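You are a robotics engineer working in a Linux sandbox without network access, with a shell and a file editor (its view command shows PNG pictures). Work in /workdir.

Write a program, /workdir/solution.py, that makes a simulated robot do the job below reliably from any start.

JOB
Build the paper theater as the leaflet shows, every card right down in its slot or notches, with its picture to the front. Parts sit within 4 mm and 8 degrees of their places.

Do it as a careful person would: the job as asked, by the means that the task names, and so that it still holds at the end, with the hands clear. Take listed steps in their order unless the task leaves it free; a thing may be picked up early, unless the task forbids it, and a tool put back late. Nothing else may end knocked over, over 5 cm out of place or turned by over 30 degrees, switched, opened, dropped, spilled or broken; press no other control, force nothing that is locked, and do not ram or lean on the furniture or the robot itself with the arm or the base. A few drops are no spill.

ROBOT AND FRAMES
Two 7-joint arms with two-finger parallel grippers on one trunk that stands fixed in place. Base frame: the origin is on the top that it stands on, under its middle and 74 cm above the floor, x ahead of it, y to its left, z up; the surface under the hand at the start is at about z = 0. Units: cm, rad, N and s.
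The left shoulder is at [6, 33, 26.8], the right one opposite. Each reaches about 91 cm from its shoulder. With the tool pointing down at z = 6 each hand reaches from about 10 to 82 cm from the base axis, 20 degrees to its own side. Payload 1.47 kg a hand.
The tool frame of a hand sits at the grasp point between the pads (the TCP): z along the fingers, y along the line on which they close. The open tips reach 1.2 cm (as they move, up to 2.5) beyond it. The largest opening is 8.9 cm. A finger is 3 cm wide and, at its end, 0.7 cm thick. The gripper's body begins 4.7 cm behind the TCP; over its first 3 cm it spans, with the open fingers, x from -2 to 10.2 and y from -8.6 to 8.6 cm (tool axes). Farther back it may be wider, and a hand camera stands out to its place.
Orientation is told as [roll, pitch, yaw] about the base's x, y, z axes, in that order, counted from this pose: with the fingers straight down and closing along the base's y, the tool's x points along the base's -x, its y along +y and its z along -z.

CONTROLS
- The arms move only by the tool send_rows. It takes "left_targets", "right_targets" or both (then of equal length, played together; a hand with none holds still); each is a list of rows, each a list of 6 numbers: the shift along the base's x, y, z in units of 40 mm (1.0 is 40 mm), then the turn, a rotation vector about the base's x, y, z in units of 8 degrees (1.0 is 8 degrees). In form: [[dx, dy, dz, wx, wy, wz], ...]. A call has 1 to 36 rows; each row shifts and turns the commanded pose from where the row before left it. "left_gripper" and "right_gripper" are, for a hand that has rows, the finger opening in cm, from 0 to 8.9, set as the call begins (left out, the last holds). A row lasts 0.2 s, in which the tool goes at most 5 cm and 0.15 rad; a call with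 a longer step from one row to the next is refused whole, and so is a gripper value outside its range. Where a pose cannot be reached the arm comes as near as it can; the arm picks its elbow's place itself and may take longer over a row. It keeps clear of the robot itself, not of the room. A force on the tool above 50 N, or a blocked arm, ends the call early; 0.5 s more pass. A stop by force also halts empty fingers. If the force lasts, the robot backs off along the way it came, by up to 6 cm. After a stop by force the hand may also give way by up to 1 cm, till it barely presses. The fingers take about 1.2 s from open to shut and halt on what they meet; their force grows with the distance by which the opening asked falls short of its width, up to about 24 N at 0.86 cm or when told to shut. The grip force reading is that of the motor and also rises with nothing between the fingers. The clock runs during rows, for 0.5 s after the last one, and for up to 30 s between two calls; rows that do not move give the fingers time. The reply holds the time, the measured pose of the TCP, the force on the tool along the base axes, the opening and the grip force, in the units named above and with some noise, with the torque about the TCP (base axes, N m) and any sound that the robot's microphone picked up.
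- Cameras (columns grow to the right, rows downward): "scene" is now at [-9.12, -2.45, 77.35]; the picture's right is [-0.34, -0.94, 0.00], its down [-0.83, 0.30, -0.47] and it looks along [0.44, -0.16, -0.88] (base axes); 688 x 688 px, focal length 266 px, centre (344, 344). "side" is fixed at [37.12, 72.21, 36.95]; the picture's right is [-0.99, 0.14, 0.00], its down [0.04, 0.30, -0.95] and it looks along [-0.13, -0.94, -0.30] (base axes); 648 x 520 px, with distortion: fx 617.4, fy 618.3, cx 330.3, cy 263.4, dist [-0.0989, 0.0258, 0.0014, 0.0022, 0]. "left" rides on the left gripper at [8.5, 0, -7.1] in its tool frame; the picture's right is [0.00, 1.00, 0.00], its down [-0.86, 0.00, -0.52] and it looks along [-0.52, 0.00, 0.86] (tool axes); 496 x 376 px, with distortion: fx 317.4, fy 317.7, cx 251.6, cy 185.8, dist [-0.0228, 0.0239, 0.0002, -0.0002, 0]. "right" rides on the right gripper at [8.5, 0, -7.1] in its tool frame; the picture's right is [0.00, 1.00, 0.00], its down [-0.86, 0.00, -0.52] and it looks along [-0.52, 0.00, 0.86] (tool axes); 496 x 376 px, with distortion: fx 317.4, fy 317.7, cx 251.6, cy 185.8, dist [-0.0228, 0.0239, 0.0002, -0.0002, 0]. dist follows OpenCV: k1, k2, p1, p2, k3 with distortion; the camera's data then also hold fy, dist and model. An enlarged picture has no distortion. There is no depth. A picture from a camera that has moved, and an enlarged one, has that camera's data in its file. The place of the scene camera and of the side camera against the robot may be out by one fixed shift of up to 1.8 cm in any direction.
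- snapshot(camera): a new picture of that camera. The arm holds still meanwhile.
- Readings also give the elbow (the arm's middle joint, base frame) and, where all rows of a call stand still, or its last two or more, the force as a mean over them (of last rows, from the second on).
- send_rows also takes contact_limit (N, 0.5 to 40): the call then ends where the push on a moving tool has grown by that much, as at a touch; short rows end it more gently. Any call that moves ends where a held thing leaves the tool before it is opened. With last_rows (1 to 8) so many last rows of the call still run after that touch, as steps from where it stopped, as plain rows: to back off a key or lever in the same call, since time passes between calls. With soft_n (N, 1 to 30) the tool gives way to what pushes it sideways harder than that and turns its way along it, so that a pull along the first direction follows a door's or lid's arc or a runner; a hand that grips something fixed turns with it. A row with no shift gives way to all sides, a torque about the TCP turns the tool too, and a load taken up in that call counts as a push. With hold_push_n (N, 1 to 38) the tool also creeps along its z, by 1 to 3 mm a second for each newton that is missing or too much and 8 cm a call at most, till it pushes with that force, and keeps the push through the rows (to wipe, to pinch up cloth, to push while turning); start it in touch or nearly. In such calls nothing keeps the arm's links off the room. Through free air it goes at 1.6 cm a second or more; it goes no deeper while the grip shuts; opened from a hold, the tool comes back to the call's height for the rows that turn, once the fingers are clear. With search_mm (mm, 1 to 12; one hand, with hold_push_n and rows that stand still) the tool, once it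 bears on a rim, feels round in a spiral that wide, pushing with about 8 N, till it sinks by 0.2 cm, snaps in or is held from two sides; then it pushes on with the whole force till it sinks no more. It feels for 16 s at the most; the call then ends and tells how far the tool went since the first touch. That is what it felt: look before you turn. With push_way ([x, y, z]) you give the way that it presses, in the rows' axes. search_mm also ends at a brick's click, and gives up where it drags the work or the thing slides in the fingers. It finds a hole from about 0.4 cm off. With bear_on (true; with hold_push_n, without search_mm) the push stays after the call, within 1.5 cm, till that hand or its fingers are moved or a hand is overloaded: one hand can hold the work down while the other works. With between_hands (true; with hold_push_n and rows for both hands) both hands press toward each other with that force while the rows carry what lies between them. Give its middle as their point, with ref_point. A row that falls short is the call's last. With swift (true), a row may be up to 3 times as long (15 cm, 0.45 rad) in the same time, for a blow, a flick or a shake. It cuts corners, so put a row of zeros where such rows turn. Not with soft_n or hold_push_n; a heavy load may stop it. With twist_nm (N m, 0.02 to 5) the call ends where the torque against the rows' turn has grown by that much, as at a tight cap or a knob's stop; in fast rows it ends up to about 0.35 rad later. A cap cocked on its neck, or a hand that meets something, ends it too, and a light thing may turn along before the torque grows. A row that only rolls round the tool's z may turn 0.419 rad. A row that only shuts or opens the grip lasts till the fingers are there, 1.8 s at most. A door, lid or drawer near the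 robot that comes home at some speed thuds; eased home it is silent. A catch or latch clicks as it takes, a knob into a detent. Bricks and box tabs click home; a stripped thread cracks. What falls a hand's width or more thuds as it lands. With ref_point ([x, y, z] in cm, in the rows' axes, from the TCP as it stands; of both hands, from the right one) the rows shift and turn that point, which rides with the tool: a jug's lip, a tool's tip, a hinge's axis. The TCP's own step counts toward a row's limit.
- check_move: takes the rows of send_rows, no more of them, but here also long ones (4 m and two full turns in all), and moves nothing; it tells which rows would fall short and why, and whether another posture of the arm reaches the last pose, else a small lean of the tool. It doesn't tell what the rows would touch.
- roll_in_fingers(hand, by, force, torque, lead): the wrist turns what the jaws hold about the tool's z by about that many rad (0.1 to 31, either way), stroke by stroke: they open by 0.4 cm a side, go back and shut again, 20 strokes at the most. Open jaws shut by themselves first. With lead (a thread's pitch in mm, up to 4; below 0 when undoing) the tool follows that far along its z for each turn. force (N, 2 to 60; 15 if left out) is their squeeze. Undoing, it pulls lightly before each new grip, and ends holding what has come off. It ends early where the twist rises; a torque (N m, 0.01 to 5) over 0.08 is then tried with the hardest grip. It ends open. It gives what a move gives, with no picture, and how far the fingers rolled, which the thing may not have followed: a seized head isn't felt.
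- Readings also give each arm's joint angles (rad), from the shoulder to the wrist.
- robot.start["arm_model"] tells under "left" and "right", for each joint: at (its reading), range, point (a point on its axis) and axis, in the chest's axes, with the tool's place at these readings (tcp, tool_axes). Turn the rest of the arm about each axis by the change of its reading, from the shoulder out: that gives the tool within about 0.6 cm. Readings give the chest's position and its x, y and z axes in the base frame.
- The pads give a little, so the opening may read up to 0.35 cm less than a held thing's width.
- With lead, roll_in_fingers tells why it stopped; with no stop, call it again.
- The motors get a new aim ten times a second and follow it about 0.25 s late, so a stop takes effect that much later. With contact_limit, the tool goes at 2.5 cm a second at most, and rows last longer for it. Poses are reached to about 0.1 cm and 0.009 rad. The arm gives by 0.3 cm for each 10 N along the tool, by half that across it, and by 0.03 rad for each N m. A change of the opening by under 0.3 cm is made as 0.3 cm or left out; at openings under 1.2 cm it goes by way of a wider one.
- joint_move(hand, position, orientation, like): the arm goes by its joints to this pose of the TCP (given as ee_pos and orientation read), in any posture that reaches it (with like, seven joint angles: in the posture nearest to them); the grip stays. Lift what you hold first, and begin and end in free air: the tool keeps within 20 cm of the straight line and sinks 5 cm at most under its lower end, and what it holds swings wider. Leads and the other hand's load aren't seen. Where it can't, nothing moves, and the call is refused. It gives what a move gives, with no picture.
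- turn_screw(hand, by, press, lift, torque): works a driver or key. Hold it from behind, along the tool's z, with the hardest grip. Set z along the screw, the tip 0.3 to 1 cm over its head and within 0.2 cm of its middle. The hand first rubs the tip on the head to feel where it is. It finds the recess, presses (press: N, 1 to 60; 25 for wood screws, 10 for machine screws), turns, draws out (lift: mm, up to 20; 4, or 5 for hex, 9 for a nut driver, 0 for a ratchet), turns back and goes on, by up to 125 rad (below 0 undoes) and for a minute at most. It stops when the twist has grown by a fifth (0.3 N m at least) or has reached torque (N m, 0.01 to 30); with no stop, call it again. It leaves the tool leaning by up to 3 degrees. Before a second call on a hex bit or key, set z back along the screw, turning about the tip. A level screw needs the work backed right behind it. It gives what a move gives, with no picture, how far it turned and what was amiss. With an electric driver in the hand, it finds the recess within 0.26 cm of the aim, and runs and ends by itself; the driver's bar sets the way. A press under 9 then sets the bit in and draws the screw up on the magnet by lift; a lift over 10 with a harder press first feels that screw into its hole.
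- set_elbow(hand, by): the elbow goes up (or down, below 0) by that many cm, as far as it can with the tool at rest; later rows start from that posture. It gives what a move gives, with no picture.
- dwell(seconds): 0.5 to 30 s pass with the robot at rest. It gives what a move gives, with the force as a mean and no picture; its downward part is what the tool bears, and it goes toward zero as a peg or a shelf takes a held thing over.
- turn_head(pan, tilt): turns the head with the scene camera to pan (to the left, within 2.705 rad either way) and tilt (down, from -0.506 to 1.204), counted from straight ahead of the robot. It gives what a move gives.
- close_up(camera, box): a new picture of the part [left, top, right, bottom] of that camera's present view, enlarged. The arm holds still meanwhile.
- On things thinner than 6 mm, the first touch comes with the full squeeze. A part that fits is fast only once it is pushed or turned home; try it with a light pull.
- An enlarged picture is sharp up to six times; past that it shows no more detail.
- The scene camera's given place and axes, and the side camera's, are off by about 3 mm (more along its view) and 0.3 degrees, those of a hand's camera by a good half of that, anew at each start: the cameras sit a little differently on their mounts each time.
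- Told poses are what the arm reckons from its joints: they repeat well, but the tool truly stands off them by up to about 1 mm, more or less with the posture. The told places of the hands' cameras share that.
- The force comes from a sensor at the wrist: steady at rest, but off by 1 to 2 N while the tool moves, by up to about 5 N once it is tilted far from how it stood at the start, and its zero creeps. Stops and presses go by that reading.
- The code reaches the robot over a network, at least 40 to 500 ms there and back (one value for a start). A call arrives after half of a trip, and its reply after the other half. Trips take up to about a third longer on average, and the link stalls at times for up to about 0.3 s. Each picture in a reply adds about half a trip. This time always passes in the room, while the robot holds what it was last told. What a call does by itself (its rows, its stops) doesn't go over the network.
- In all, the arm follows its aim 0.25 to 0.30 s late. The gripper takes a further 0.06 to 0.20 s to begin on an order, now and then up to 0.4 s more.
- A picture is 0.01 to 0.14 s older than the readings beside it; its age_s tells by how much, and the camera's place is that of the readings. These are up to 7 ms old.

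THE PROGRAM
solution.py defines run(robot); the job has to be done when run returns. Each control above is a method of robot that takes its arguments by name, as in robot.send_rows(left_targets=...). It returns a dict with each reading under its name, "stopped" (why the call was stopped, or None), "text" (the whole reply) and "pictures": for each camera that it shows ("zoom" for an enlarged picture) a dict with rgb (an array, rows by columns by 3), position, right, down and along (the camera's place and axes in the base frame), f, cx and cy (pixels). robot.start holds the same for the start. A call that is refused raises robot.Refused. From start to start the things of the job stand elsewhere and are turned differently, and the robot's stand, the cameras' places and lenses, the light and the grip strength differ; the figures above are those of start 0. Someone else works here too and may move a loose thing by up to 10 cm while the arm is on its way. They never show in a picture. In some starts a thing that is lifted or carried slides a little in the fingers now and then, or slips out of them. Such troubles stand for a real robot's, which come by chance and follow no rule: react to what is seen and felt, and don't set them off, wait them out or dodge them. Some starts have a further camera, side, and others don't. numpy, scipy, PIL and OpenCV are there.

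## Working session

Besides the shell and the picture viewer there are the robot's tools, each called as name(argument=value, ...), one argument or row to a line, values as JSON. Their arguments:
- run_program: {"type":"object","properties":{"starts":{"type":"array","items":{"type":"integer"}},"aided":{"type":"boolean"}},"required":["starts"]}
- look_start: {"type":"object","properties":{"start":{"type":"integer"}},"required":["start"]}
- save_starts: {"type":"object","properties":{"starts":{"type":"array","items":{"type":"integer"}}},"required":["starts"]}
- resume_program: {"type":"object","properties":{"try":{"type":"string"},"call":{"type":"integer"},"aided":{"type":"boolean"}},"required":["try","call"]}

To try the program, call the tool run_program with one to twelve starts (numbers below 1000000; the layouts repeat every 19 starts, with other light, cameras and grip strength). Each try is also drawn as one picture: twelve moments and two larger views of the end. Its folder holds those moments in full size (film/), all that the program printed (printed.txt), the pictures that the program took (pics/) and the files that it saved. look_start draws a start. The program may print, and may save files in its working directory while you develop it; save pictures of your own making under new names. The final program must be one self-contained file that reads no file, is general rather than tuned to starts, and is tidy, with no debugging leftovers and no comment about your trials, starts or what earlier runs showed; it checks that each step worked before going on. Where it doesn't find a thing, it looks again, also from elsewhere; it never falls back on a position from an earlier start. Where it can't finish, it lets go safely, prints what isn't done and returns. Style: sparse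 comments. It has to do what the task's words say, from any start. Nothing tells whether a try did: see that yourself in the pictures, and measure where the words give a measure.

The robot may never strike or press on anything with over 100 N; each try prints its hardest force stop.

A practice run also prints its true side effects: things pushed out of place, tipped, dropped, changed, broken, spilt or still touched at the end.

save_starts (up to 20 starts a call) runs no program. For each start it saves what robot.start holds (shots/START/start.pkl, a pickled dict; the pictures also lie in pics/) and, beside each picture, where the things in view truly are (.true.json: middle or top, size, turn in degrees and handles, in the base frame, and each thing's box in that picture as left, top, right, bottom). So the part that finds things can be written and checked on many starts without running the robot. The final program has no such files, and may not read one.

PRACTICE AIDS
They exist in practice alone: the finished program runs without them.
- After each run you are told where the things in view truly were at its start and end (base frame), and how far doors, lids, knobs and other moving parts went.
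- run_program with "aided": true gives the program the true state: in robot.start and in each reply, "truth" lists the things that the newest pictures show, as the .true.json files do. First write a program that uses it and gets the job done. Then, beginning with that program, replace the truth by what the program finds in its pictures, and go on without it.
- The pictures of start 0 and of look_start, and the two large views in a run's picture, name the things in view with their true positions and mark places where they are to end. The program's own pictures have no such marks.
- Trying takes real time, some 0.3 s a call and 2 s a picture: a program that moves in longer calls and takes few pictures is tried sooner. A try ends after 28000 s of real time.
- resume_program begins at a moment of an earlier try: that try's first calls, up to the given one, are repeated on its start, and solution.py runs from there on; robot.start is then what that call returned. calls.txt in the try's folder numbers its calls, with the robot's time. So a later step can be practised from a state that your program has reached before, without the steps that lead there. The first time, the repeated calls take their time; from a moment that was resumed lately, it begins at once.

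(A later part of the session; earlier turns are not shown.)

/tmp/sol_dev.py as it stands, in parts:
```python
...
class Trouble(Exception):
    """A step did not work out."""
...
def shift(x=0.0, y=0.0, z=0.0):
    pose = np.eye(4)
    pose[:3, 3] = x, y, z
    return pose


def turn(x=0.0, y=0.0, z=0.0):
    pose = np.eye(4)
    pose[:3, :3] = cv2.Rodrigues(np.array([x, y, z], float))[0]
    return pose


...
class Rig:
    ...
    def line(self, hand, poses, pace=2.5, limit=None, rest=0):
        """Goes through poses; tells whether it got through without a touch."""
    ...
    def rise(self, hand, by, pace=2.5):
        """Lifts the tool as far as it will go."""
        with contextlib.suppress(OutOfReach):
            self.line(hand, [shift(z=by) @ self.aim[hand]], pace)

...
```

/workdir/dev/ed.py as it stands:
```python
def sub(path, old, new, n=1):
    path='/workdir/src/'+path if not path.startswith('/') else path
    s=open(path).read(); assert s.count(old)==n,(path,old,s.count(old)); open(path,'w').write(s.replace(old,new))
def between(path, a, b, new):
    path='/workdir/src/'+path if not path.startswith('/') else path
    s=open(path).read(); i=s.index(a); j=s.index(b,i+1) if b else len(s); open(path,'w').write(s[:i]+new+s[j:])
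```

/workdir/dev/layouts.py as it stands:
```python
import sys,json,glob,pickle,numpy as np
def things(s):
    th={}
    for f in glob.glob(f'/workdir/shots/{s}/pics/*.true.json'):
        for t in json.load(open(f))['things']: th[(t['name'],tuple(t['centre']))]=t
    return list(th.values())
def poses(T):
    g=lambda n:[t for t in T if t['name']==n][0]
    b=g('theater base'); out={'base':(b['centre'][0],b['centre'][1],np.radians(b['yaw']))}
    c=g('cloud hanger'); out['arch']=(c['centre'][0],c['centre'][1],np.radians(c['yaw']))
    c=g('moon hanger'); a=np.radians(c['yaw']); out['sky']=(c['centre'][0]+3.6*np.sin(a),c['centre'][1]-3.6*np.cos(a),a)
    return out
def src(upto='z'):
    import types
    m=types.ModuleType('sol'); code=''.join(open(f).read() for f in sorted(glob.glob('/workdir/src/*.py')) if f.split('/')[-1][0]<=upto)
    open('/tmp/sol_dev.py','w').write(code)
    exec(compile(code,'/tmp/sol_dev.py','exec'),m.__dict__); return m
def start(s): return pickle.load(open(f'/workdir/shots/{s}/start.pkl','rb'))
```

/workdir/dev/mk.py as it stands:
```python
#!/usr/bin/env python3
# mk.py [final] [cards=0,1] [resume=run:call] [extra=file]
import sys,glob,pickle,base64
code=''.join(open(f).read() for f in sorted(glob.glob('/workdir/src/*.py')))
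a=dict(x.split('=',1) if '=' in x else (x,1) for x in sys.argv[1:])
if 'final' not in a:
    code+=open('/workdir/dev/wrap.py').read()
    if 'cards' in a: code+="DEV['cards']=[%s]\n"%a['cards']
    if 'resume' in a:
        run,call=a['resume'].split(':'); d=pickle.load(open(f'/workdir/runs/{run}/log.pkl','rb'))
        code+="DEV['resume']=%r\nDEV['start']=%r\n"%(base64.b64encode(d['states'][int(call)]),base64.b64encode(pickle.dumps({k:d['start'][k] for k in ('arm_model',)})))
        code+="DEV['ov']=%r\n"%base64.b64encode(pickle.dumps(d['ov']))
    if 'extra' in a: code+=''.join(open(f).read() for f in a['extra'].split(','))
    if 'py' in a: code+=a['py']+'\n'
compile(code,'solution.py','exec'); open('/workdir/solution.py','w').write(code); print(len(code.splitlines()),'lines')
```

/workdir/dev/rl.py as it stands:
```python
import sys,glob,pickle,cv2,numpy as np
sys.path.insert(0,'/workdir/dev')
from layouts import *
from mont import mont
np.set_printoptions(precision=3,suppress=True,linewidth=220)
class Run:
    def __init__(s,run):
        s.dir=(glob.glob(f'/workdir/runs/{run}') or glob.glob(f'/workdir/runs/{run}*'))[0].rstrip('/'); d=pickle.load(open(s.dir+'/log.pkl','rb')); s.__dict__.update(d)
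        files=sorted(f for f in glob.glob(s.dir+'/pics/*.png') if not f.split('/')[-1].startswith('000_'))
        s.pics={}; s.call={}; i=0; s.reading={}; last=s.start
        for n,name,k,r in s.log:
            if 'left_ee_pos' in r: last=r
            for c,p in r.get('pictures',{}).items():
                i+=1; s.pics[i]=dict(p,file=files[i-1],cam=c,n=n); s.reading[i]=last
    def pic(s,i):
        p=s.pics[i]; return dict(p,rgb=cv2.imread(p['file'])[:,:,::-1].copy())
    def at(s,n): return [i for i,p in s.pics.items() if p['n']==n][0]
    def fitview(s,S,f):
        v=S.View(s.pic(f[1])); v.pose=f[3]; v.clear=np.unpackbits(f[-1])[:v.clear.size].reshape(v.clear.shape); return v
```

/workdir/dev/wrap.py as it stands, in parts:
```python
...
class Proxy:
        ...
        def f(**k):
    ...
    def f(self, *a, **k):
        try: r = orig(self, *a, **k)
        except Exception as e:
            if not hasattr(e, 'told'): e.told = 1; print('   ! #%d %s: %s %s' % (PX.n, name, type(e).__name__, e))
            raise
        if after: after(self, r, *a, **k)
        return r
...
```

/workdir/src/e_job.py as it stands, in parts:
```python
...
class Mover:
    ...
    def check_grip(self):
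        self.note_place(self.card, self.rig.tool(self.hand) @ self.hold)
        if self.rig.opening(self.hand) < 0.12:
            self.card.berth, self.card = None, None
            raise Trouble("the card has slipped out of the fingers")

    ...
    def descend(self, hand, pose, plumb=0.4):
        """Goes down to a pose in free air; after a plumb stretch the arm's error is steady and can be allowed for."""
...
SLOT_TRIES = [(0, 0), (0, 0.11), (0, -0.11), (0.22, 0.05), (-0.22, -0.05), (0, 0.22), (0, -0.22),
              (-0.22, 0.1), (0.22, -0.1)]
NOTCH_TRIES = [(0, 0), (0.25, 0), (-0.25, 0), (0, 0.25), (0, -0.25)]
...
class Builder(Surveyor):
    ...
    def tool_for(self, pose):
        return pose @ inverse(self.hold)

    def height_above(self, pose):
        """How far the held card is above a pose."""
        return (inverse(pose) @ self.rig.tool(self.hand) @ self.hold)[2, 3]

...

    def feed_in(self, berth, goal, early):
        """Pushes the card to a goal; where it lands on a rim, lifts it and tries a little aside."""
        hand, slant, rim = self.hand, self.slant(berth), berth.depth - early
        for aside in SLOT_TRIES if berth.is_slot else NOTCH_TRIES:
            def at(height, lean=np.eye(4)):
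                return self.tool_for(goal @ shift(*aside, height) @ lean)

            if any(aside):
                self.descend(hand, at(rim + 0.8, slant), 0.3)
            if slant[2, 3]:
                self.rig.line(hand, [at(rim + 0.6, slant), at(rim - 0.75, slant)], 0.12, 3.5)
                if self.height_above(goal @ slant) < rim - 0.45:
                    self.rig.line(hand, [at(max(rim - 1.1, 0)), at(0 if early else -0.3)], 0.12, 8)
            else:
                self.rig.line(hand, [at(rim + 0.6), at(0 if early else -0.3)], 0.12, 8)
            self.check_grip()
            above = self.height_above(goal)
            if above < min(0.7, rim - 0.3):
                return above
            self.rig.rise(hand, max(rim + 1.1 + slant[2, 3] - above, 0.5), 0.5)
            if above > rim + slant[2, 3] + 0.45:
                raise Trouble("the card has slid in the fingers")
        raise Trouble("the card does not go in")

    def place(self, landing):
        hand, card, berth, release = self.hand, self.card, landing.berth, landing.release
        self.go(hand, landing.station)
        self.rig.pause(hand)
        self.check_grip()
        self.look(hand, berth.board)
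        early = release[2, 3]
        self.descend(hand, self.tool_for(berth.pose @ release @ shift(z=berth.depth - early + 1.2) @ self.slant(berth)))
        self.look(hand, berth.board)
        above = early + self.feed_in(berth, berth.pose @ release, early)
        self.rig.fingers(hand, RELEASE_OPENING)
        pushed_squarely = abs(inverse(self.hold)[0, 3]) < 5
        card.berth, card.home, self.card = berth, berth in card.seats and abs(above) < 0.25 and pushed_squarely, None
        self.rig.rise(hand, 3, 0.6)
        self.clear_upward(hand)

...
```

View /tmp/v.png

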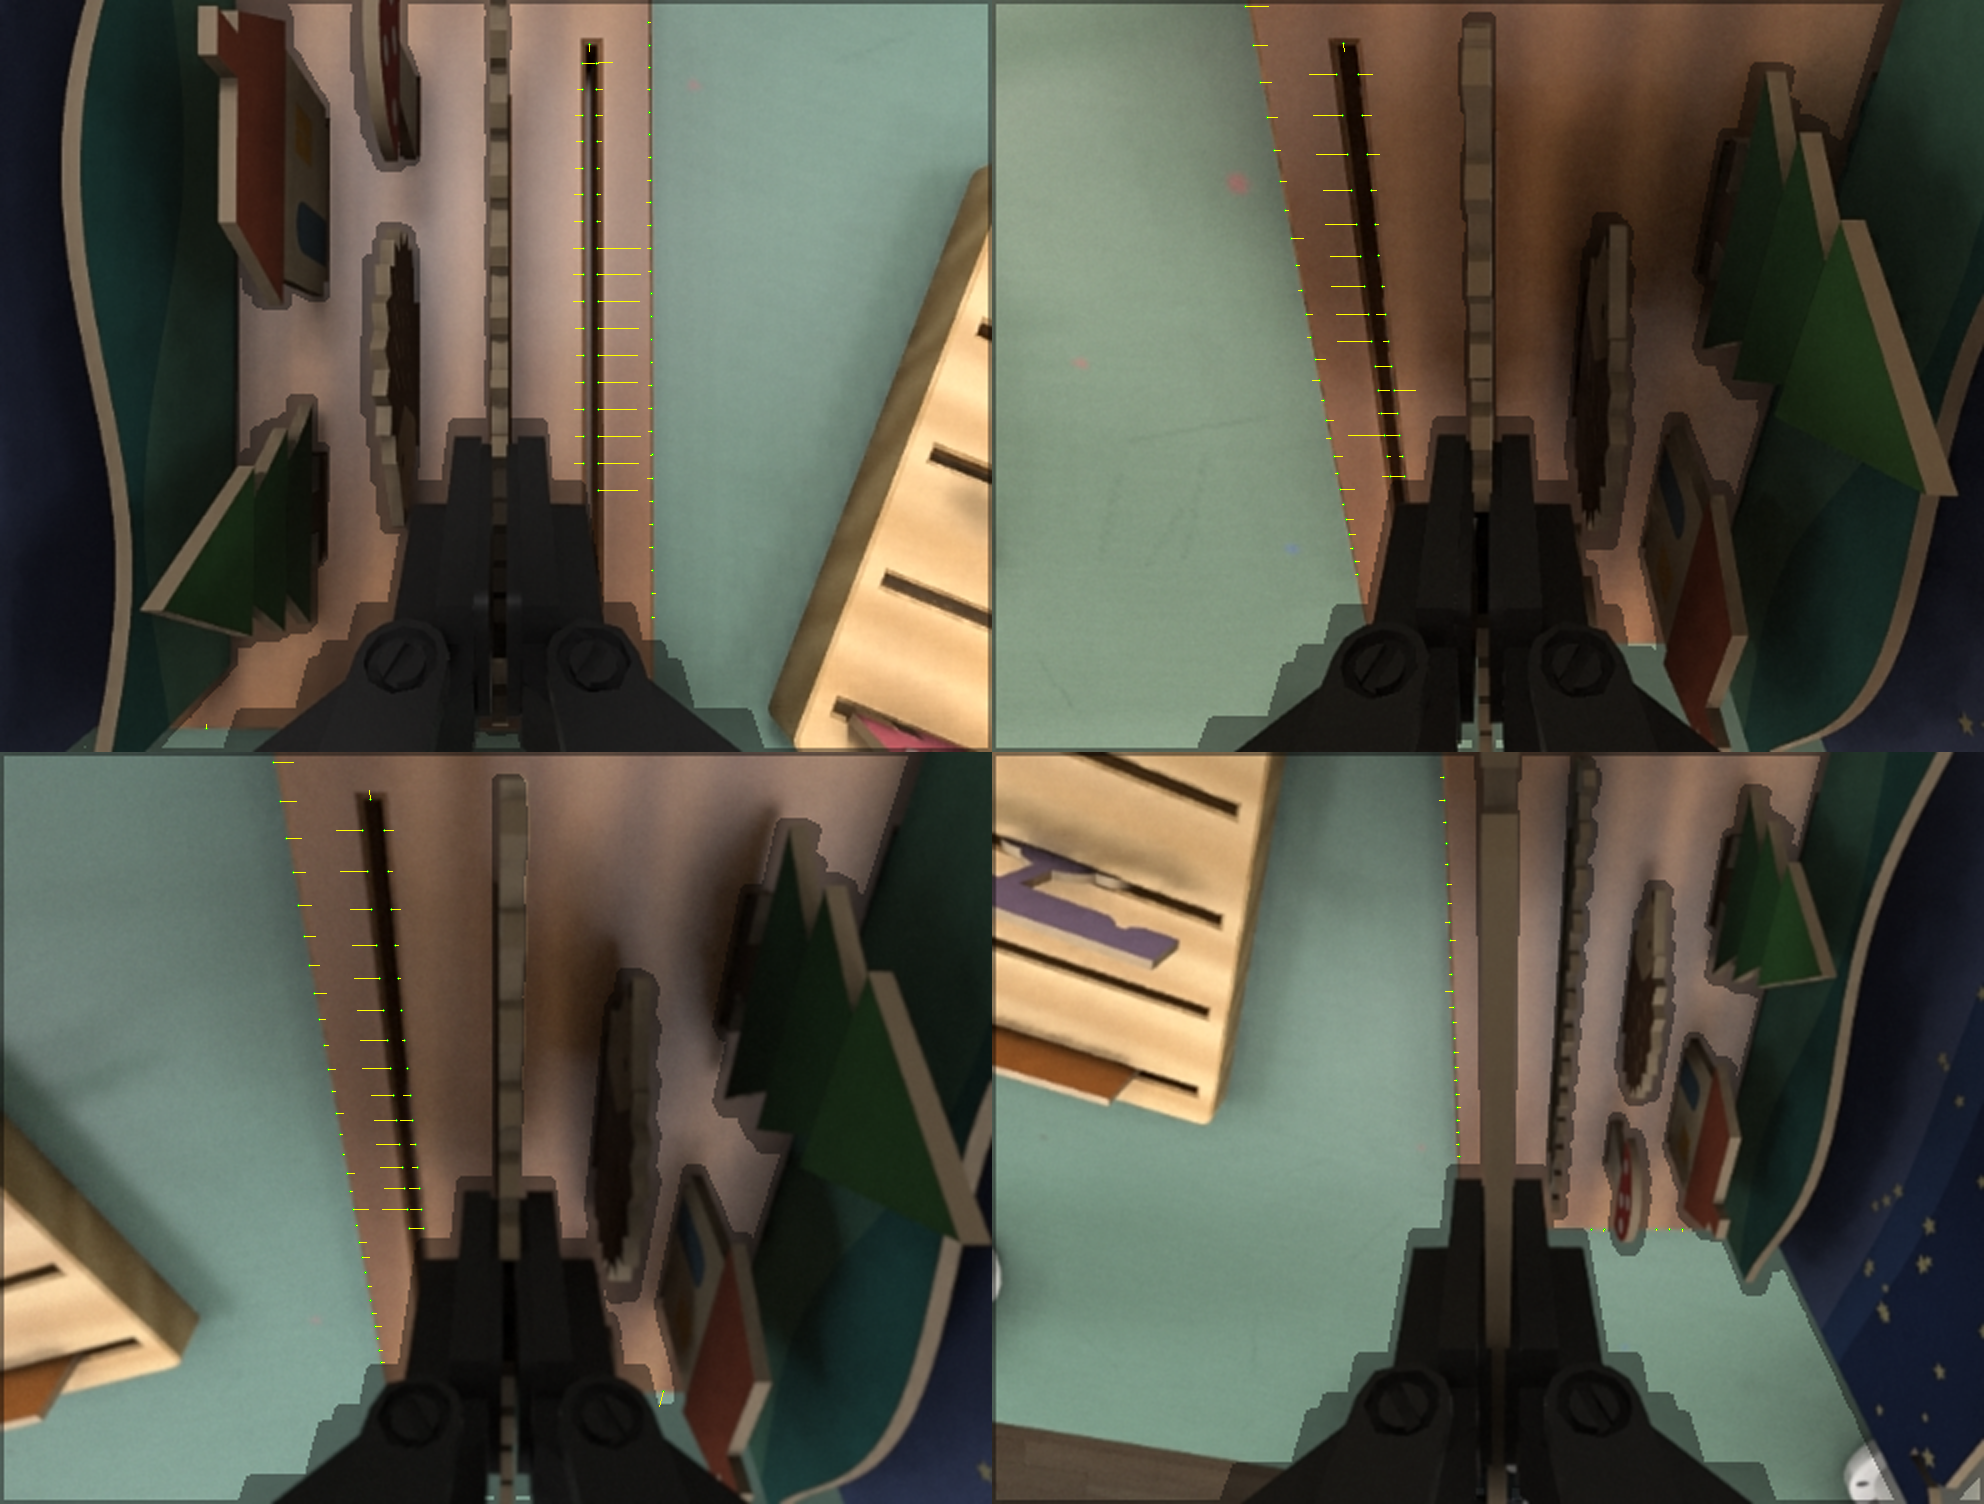

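```bash
cd /workdir; python3 dev/mk.py resume=034_start16:209 extra=dev/x_step.py
```

```text
2510 lines
```

resume_program(
  try="034_start16",
  call=209,
  aided=true,
)

```text
start 16: the program ran to its end; ended at 773 s after 121 calls; force stops 0; side effects: theater fence is still touched; picture: runs/036_start16/film.png
truly, at the start (base frame, cm): theater base middle [27.5, -7.1, 1.1], turned -176.0 degrees; night sky card middle [43.4, -30.4, 7.5], turned -81.0 degrees; hill card middle [30.6, 22.1, 4.3], turned -103.0 degrees; pine tree card middle [36.8, -36.7, 5.2], turned -81.0 degrees; cottage card middle [22.7, 19.8, 4.4], turned -103.0 degrees; hedgehog card middle [35.3, -27.3, 3.2], turned -81.0 degrees; toadstool card middle [24.7, 28.6, 3.6], turned -103.0 degrees; fence card middle [28.9, -32.7, 2.4], turned -81.0 degrees; stage arch middle [34.4, 21.3, 7.5], turned -103.0 degrees; notched rail middle [20.1, 24.5, 2.2], turned -103.0 degrees; notched rail middle [32.5, -32.1, 2.2], turned -81.0 degrees; moon hanger middle [39.6, -31.0, 4.0], turned -81.0 degrees; cloud hanger middle [27.1, 22.9, 3.3], turned -103.0 degrees; leaflet middle [61.4, -9.3, 13.3], turned -89.0 degrees; card holder middle [27.1, 22.9, 0.9], turned -103.0 degrees; mini mister middle [38.3, 43.5, 4.1], turned -90.0 degrees
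truly, at the end (base frame, cm): theater base middle [27.5, -7.1, 1.1], turned -175.0 degrees; night sky card middle [28.1, -13.1, 7.7], turned -175.0 degrees; hill card middle [27.8, -10.7, 4.5], turned -175.0 degrees; pine tree card middle [32.2, -7.8, 5.3], turned -175.0 degrees; cottage card middle [24.2, -8.6, 4.6], turned -175.0 degrees; hedgehog card middle [28.7, -5.7, 3.4], turned -175.0 degrees; toadstool card middle [21.8, -6.4, 3.8], turned -175.0 degrees; fence card middle [27.2, -3.1, 5.7], turned -175.0 degrees; stage arch middle [34.4, 21.3, 7.5], turned -103.0 degrees; notched rail middle [20.1, 24.5, 2.2], turned -103.0 degrees; notched rail middle [32.5, -32.1, 2.2], turned -81.0 degrees; moon hanger middle [39.6, -31.0, 4.0], turned -81.0 degrees; cloud hanger middle [27.1, 22.9, 3.3], turned -103.0 degrees; card holder middle [27.1, 22.9, 0.9], turned -103.0 degrees; card holder middle [36.0, -31.6, 0.9], turned -81.0 degrees; leaflet middle [61.4, -9.3, 13.3], turned -89.0 degrees
Not finished, because probe. Not in place: fence, stage arch TRUTH bad=6: night -0.02 0.03 0.00 y-0 t0 | hill 0.05 0.01 0 END t772 calls 121 pics 16 cpu 6
```

```bash
cd /workdir; cut -c1-120 runs/036_start16/log.txt | grep -v "d-0.10"
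```

```text
== fence #0 t0 right cost 1.0 lean 0 u -0.0
  #5 look (36.04 -31.44 -80.64°) q1.00 n211 reach 0 d(-0.16 -0.01 -0.03°)
  #7 look (36.04 -31.51 -80.71°) q0.84 n107 reach 0 d(0.08 -0.01 -0.07°)
  #14 show q0.94 d [ 0.027 -0.   ] -0.19° raw [0.07 0.04]
  #17 look (27.60 -6.97 -175.12°) q1.00 n86 reach 0 d(-0.09 -0.04 0.13°)
  #19 look (27.58 -7.00 -174.88°) q1.00 n57 reach 0 d(0.03 0.02 0.24°)
  #20 look (27.57 -7.00 -174.86°) q1.00 n57 reach 0 d(0.01 -0.00 0.02°)
aside (0, 0) tcp in card [-0.  -0.   4.3]
   d-0.01 [ 0.04  0.09 -0.02] [-2. -2.  5.] F [ 0.4 -0.3 -0.1] T [5. 6. 1.]
   d0.08 [-0.    0.08 -0.11] [-2. -2.  5.] F [ 0.5 -0.2 -0.4] T [4. 7. 1.]
   d0.17 [-0.    0.08 -0.11] [-2. -2.  5.] F [ 0.5 -0.2 -0.3] T [4. 6. 1.]
   d0.26 [-0.01  0.05 -0.23] [-2. -2.  5.] F [ 0.4 -0.3  0. ] T [5. 5. 0.]
   d0.35 [-0.01  0.07 -0.34] [-2. -1.  5.] F [ 0.2 -0.4 -0.2] T [1. 5. 0.]
   d0.44 [ 0.    0.05 -0.38] [-2. -1.  3.] F [ 0.4 -0.8  1.1] T [ 5. 13. -6.]
   d0.53 [-0.05  0.03 -0.49] [-2. -1.  1.] F [ 0.5 -0.5  1.7] T [  2.   9. -11.]
   d0.62 [-0.06  0.04 -0.52] [-2. -1.  1.] F [ 0.2 -0.4  1.4] T [  1.   5. -13.]
   d0.71 [-0.07  0.03 -0.65] [-2. -1.  1.] F [ 0.  -0.6  1.3] T [  4.   3. -15.]
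  #37 show q0.93 d [ 0.021 -0.   ] -0.06° raw [ 0.05 -0.  ]
  #41 look (27.55 -7.00 -174.65°) q1.00 n58 reach 0 d(0.02 0.00 0.21°)
aside (0, 0.11) tcp in card [-0.  -0.   4.3]
   d-0.01 [-0.02  0.1   0.1 ] [ 2. -2. -1.] F [0.  0.  0.1] T [0. 0. 1.]
   d0.08 [-0.04  0.09 -0.02] [ 2. -2. -1.] F [ 0.   0.  -0.1] T [-0. -1.  1.]
   d0.17 [-0.05  0.09 -0.12] [ 2. -2. -1.] F [-0.1  0.  -0.2] T [ 1. -2.  0.]
   d0.26 [-0.05  0.09 -0.22] [-0. -2. -1.] F [-0.2  0.1  0.1] T [-4. -4.  1.]
   d0.35 [-0.07  0.06 -0.36] [-0. -2. -1.] F [-0.  -0.3 -0.2] T [-3.  1.  1.]
   d0.44 [-0.07  0.07 -0.43] [-0. -2. -1.] F [-0.1 -0.4  0.1] T [-2. -1.  0.]
   d0.53 [-0.07  0.07 -0.43] [-0. -2. -1.] F [-0.1 -0.5  0. ] T [-2. -2.  1.]
   d0.62 [-0.11  0.06 -0.53] [-0. -0. -3.] F [-0.1 -0.4  0.4] T [-3.  1. -3.]
   d0.71 [-0.09  0.05 -0.61] [-0. -2. -3.] F [ 0.2 -0.4  0.5] T [-2.  2. -4.]
  #58 show q0.93 d [ 0.011 -0.   ] -0.10° raw [0.03 0.02]
  #62 look (27.56 -7.00 -174.74°) q1.00 n60 reach 0 d(-0.02 -0.01 -0.09°)
aside (0.3, 0.05) tcp in card [-0.  -0.   4.3]
   d-0.01 [0.29 0.02 0.07] [1. 1. 8.] F [ 0.1 -0.3  0.2] T [4. 2. 0.]
   d0.08 [ 0.3   0.03 -0.04] [1. 1. 8.] F [-0.1 -0.3  0.4] T [ 4. -2.  0.]
   d0.17 [ 0.24  0.03 -0.1 ] [0. 4. 6.] F [-0.5  0.4  1.7] T [ 1.  5. -3.]
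   d0.26 [ 0.24  0.04 -0.12] [0. 4. 6.] F [0.3 0.8 3. ] T [ 4. 10. -5.]
   d0.35 [ 0.19  0.05 -0.18] [1. 8. 4.] F [0.9 1.5 4.8] T [ 6. 21. -8.]
   d0.44 [ 0.32  0.08 -0.38] [0. 1. 5.] F [1.  0.4 2.2] T [  0.   5. -10.]
   d0.53 [ 0.28  0.07 -0.43] [0. 1. 5.] F [ 1.3 -0.1  1.3] T [ 1. -3. -9.]
   d0.62 [ 0.25  0.04 -0.52] [0. 3. 3.] F [-0.  -0.1  2.1] T [  1.   1. -12.]
   d0.71 [ 0.23  0.04 -0.64] [0. 3. 3.] F [-0.1 -0.3  2.2] T [  1.  -0. -15.]
  #79 show q0.93 d [-0.002  0.   ] -0.09° raw [-0.01 -0.03]
  #83 look (27.49 -7.02 -174.51°) q1.00 n60 reach 0 d(0.08 0.02 0.23°)
aside (-0.3, 0.05) tcp in card [ 0.  -0.   4.3]
   d-0.01 [-0.33  0.07  0.01] [ 5. -6.  6.] F [-0.4 -0.1 -0.1] T [ 1. -6.  0.]
   d0.08 [-0.35  0.06 -0.04] [ 5. -5.  4.] F [-0.5  0.7  1. ] T [-3.  3. -3.]
   d0.17 [-0.34  0.06 -0.05] [ 5. -5.  4.] F [-0.5  0.9  0.9] T [-2.  2. -3.]
   d0.26 [-0.36  0.06 -0.1 ] [ 7. -1.  2.] F [1.2 1.7 4.3] T [ 2. 15. -8.]
   d0.35 [-0.38  0.07 -0.1 ] [7. 1. 2.] F [1.8 1.9 5.3] T [ 4. 18. -9.]
   d0.44 [-0.37  0.06 -0.13] [7. 3. 2.] F [2.9 2.4 7.5] T [  7.  23. -12.]
   d0.53 [-0.37  0.04 -0.15] [7. 4. 1.] F [3.2 2.8 7.6] T [  5.  26. -13.]
  #98 show q0.91 d [0. 0.] 0.20° raw [0. 0.]
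  #102 look (27.52 -7.00 -174.52°) q1.00 n60 reach 0 d(-0.03 -0.02 -0.01°)
aside (0, -0.3) tcp in card [-0.  -0.   4.3]
   d-0.01 [-0.01 -0.26  0.  ] [0. 4. 5.] F [-0.  -0.1  0.1] T [ 3. -2.  0.]
   d0.08 [-0.04 -0.28 -0.04] [-2.  6.  6.] F [-0.  -0.1  1.5] T [-1.  9.  1.]
   d0.17 [-0.04 -0.28 -0.05] [0. 7. 6.] F [0.9 0.2 2.9] T [ 2. 16. -1.]
   d0.26 [-0.08 -0.31 -0.08] [ 0. 11.  6.] F [1.8 0.8 5.1] T [ 3. 24. -4.]
   d0.35 [-0.09 -0.31 -0.09] [-2. 13.  7.] F [2.7 0.4 7.2] T [ 3. 27. -2.]
   d0.44 [-0.1  -0.31 -0.1 ] [-2. 13.  7.] F [2.3 0.4 7. ] T [ 1. 26. -2.]
   d0.53 [-0.13 -0.37 -0.2 ] [-2. 14.  6.] F [2.1 1.1 7.6] T [ 4. 30. -6.]
  #117 show q0.93 d [-0.05   0.015] 1.31° raw [-0.05  0.01]
   ! #120 advance: GivenUp probe
Not finished, because probe. Not in place: fence, stage arch, left rail, right rail, moon hanger, cloud hanger.
TRUTH bad=6: night -0.02 0.03 0.00 y-0 t0 | hill 0.05 0.01 0.05 y-0 t0 | pine -0.01 -0.05 -0.05 y-0 t1 | cottage 0.03 -0
END t772 calls 121 pics 16 cpu 6
```

```bash
cd /workdir; export OMP_NUM_THREADS=1 OPENBLAS_NUM_THREADS=1; python3 - <<'E'
import sys; sys.path.insert(0,'dev')
from ed import *
s=open('src/e_job.py').read()
a=s.index('    def feed_in('); b=s.index('    def place(')
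s=s[:a]+'''    def push(self, path, limit, goal, enough):
        """Pushes the card along a path, and again after a stop while that gains ground; gives its height above a goal."""
        above = np.inf
        while True:
            through = self.rig.line(self.hand, [self.tool_for(pose) for pose in path], 0.12, limit)
            self.check_grip()
            before, above, path = above, self.height_above(goal), path[-1:]
            if through or not enough < above < before - 0.05:
                return above

    def feed_in(self, berth, goal, early):
        """Pushes the card to a goal; where it lands on a rim, lifts it and tries a little aside."""
        slant, rim = self.slant(berth), berth.depth - early
        inward, entry = 0.35 * np.sign(slant[2, 0]), max(rim - 0.55, 0.1)
        for aside in SLOT_TRIES if berth.is_slot else NOTCH_TRIES:
            aim = goal @ shift(*aside)
            path = [aim @ shift(inward, 0, rim + 0.6) @ slant, aim @ shift(z=0 if early else -0.3)]
            if any(aside):
                self.descend(self.hand, shift(z=0.2) @ self.tool_for(path[0]), 0.3)
            if inward:
                corner = self.push([path[0], aim @ shift(inward, 0, entry) @ slant], 3.5, goal @ slant, entry + 0.15)
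                path[:1] = aim @ shift(z=entry) @ slant, aim @ shift(z=max(rim - 0.9, 0))
            if not inward or corner < rim - 0.2:
                above = self.push(path, 8, goal, 0.15 if early else 0.25)
                if above < min(0.7, rim - 0.3):
                    return above
            above = self.height_above(goal)
            self.rig.rise(self.hand, max(rim + 1.1 + slant[2, 3] - above, 0.5), 0.5)
            if above > rim + slant[2, 3] + 0.45:
                raise Trouble("the card has slid in the fingers")
        raise Trouble("the card does not go in")

'''+s[b:]
open('src/e_job.py','w').write(s)
E
python3 - <<'E'
import sys; sys.path.insert(0,'/workdir/dev')
from layouts import *
S=src()
for corner in (5.8,-5.8):
    sl=S.shift(corner) @ S.turn(y=0.4 / corner) @ S.shift(-corner); print(corner, sl[2,0], sl[2,3])
E
git diff 2>/dev/null | head -1; diff <(sed -n '/def feed_in/,/def place/p' bak/src_v7/e_job.py) /dev/null | head -30
```

```text
5.8 -0.06891086078615766 0.3996829925597144
-5.8 0.06891086078615766 0.3996829925597144
1,25d0
<     def feed_in(self, berth, goal, early):
<         """Pushes the card to a goal; where it lands on a rim, lifts it and tries a little aside."""
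<         hand, slant, rim = self.hand, self.slant(berth), berth.depth - early
<         drift = np.zeros(2)
<         for aside in SLOT_TRIES if berth.is_slot else NOTCH_TRIES:
<             def at(height, lean=np.eye(4)):
<                 return self.tool_for(goal @ shift(*aside - drift, height) @ lean)
< 
<             if slant[2, 3]:
<                 self.rig.line(hand, [at(rim + 0.6, slant), at(rim - 0.55, slant)], 0.12, 3.5)
<                 if self.height_above(goal @ slant) < rim - 0.3:
<                     self.rig.line(hand, [at(max(rim - 1, 0)), at(0 if early else -0.3)], 0.12, 8)
<             else:
<                 self.rig.line(hand, [at(rim + 0.6), at(0 if early else -0.3)], 0.12, 8)
<             self.check_grip()
<             above = self.height_above(goal)
<             if above < min(0.7, rim - 0.3):
<                 return above
<             drift[1] += 0.4 * np.clip((inverse(goal) @ self.rig.tool(hand) @ self.hold)[1, 3] - aside[1], -0.15, 0.15)
<             self.rig.rise(hand, max(rim + 0.9 + slant[2, 3] - above, 0.5), 0.5)
<             if above > rim + slant[2, 3] + 0.45:
<                 raise Trouble("the card has slid in the fingers")
<         raise Trouble("the card does not go in")
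< 
<     def place(self, landing):
```

```bash
cd /workdir; export OMP_NUM_THREADS=1 OPENBLAS_NUM_THREADS=1; sed -i 's/if above < min(0.7, rim - 0.3):/if above < min(0.7, rim - 0.27):/' src/e_job.py; cat > /tmp/v.py <<'E'
import sys; sys.path.insert(0,'/workdir/dev')
from rl import *
rows=[]
for run in ('034_start1','034_start17','034_start15'):
    R=Run(run); F=[f for f in R.fits if f[0]=='insp']
    for k in (0,5): rows.append(np.hstack([cv2.resize(R.pic(f[1])['rgb'],(300,300) if f[3]=='head' else (396,300),interpolation=cv2.INTER_AREA) for f in F[k:k+5]]))
cv2.imwrite('/tmp/v.png',np.vstack(rows)[:,:,::-1])
E
python3 /tmp/v.py
```

```text
(no output)
```

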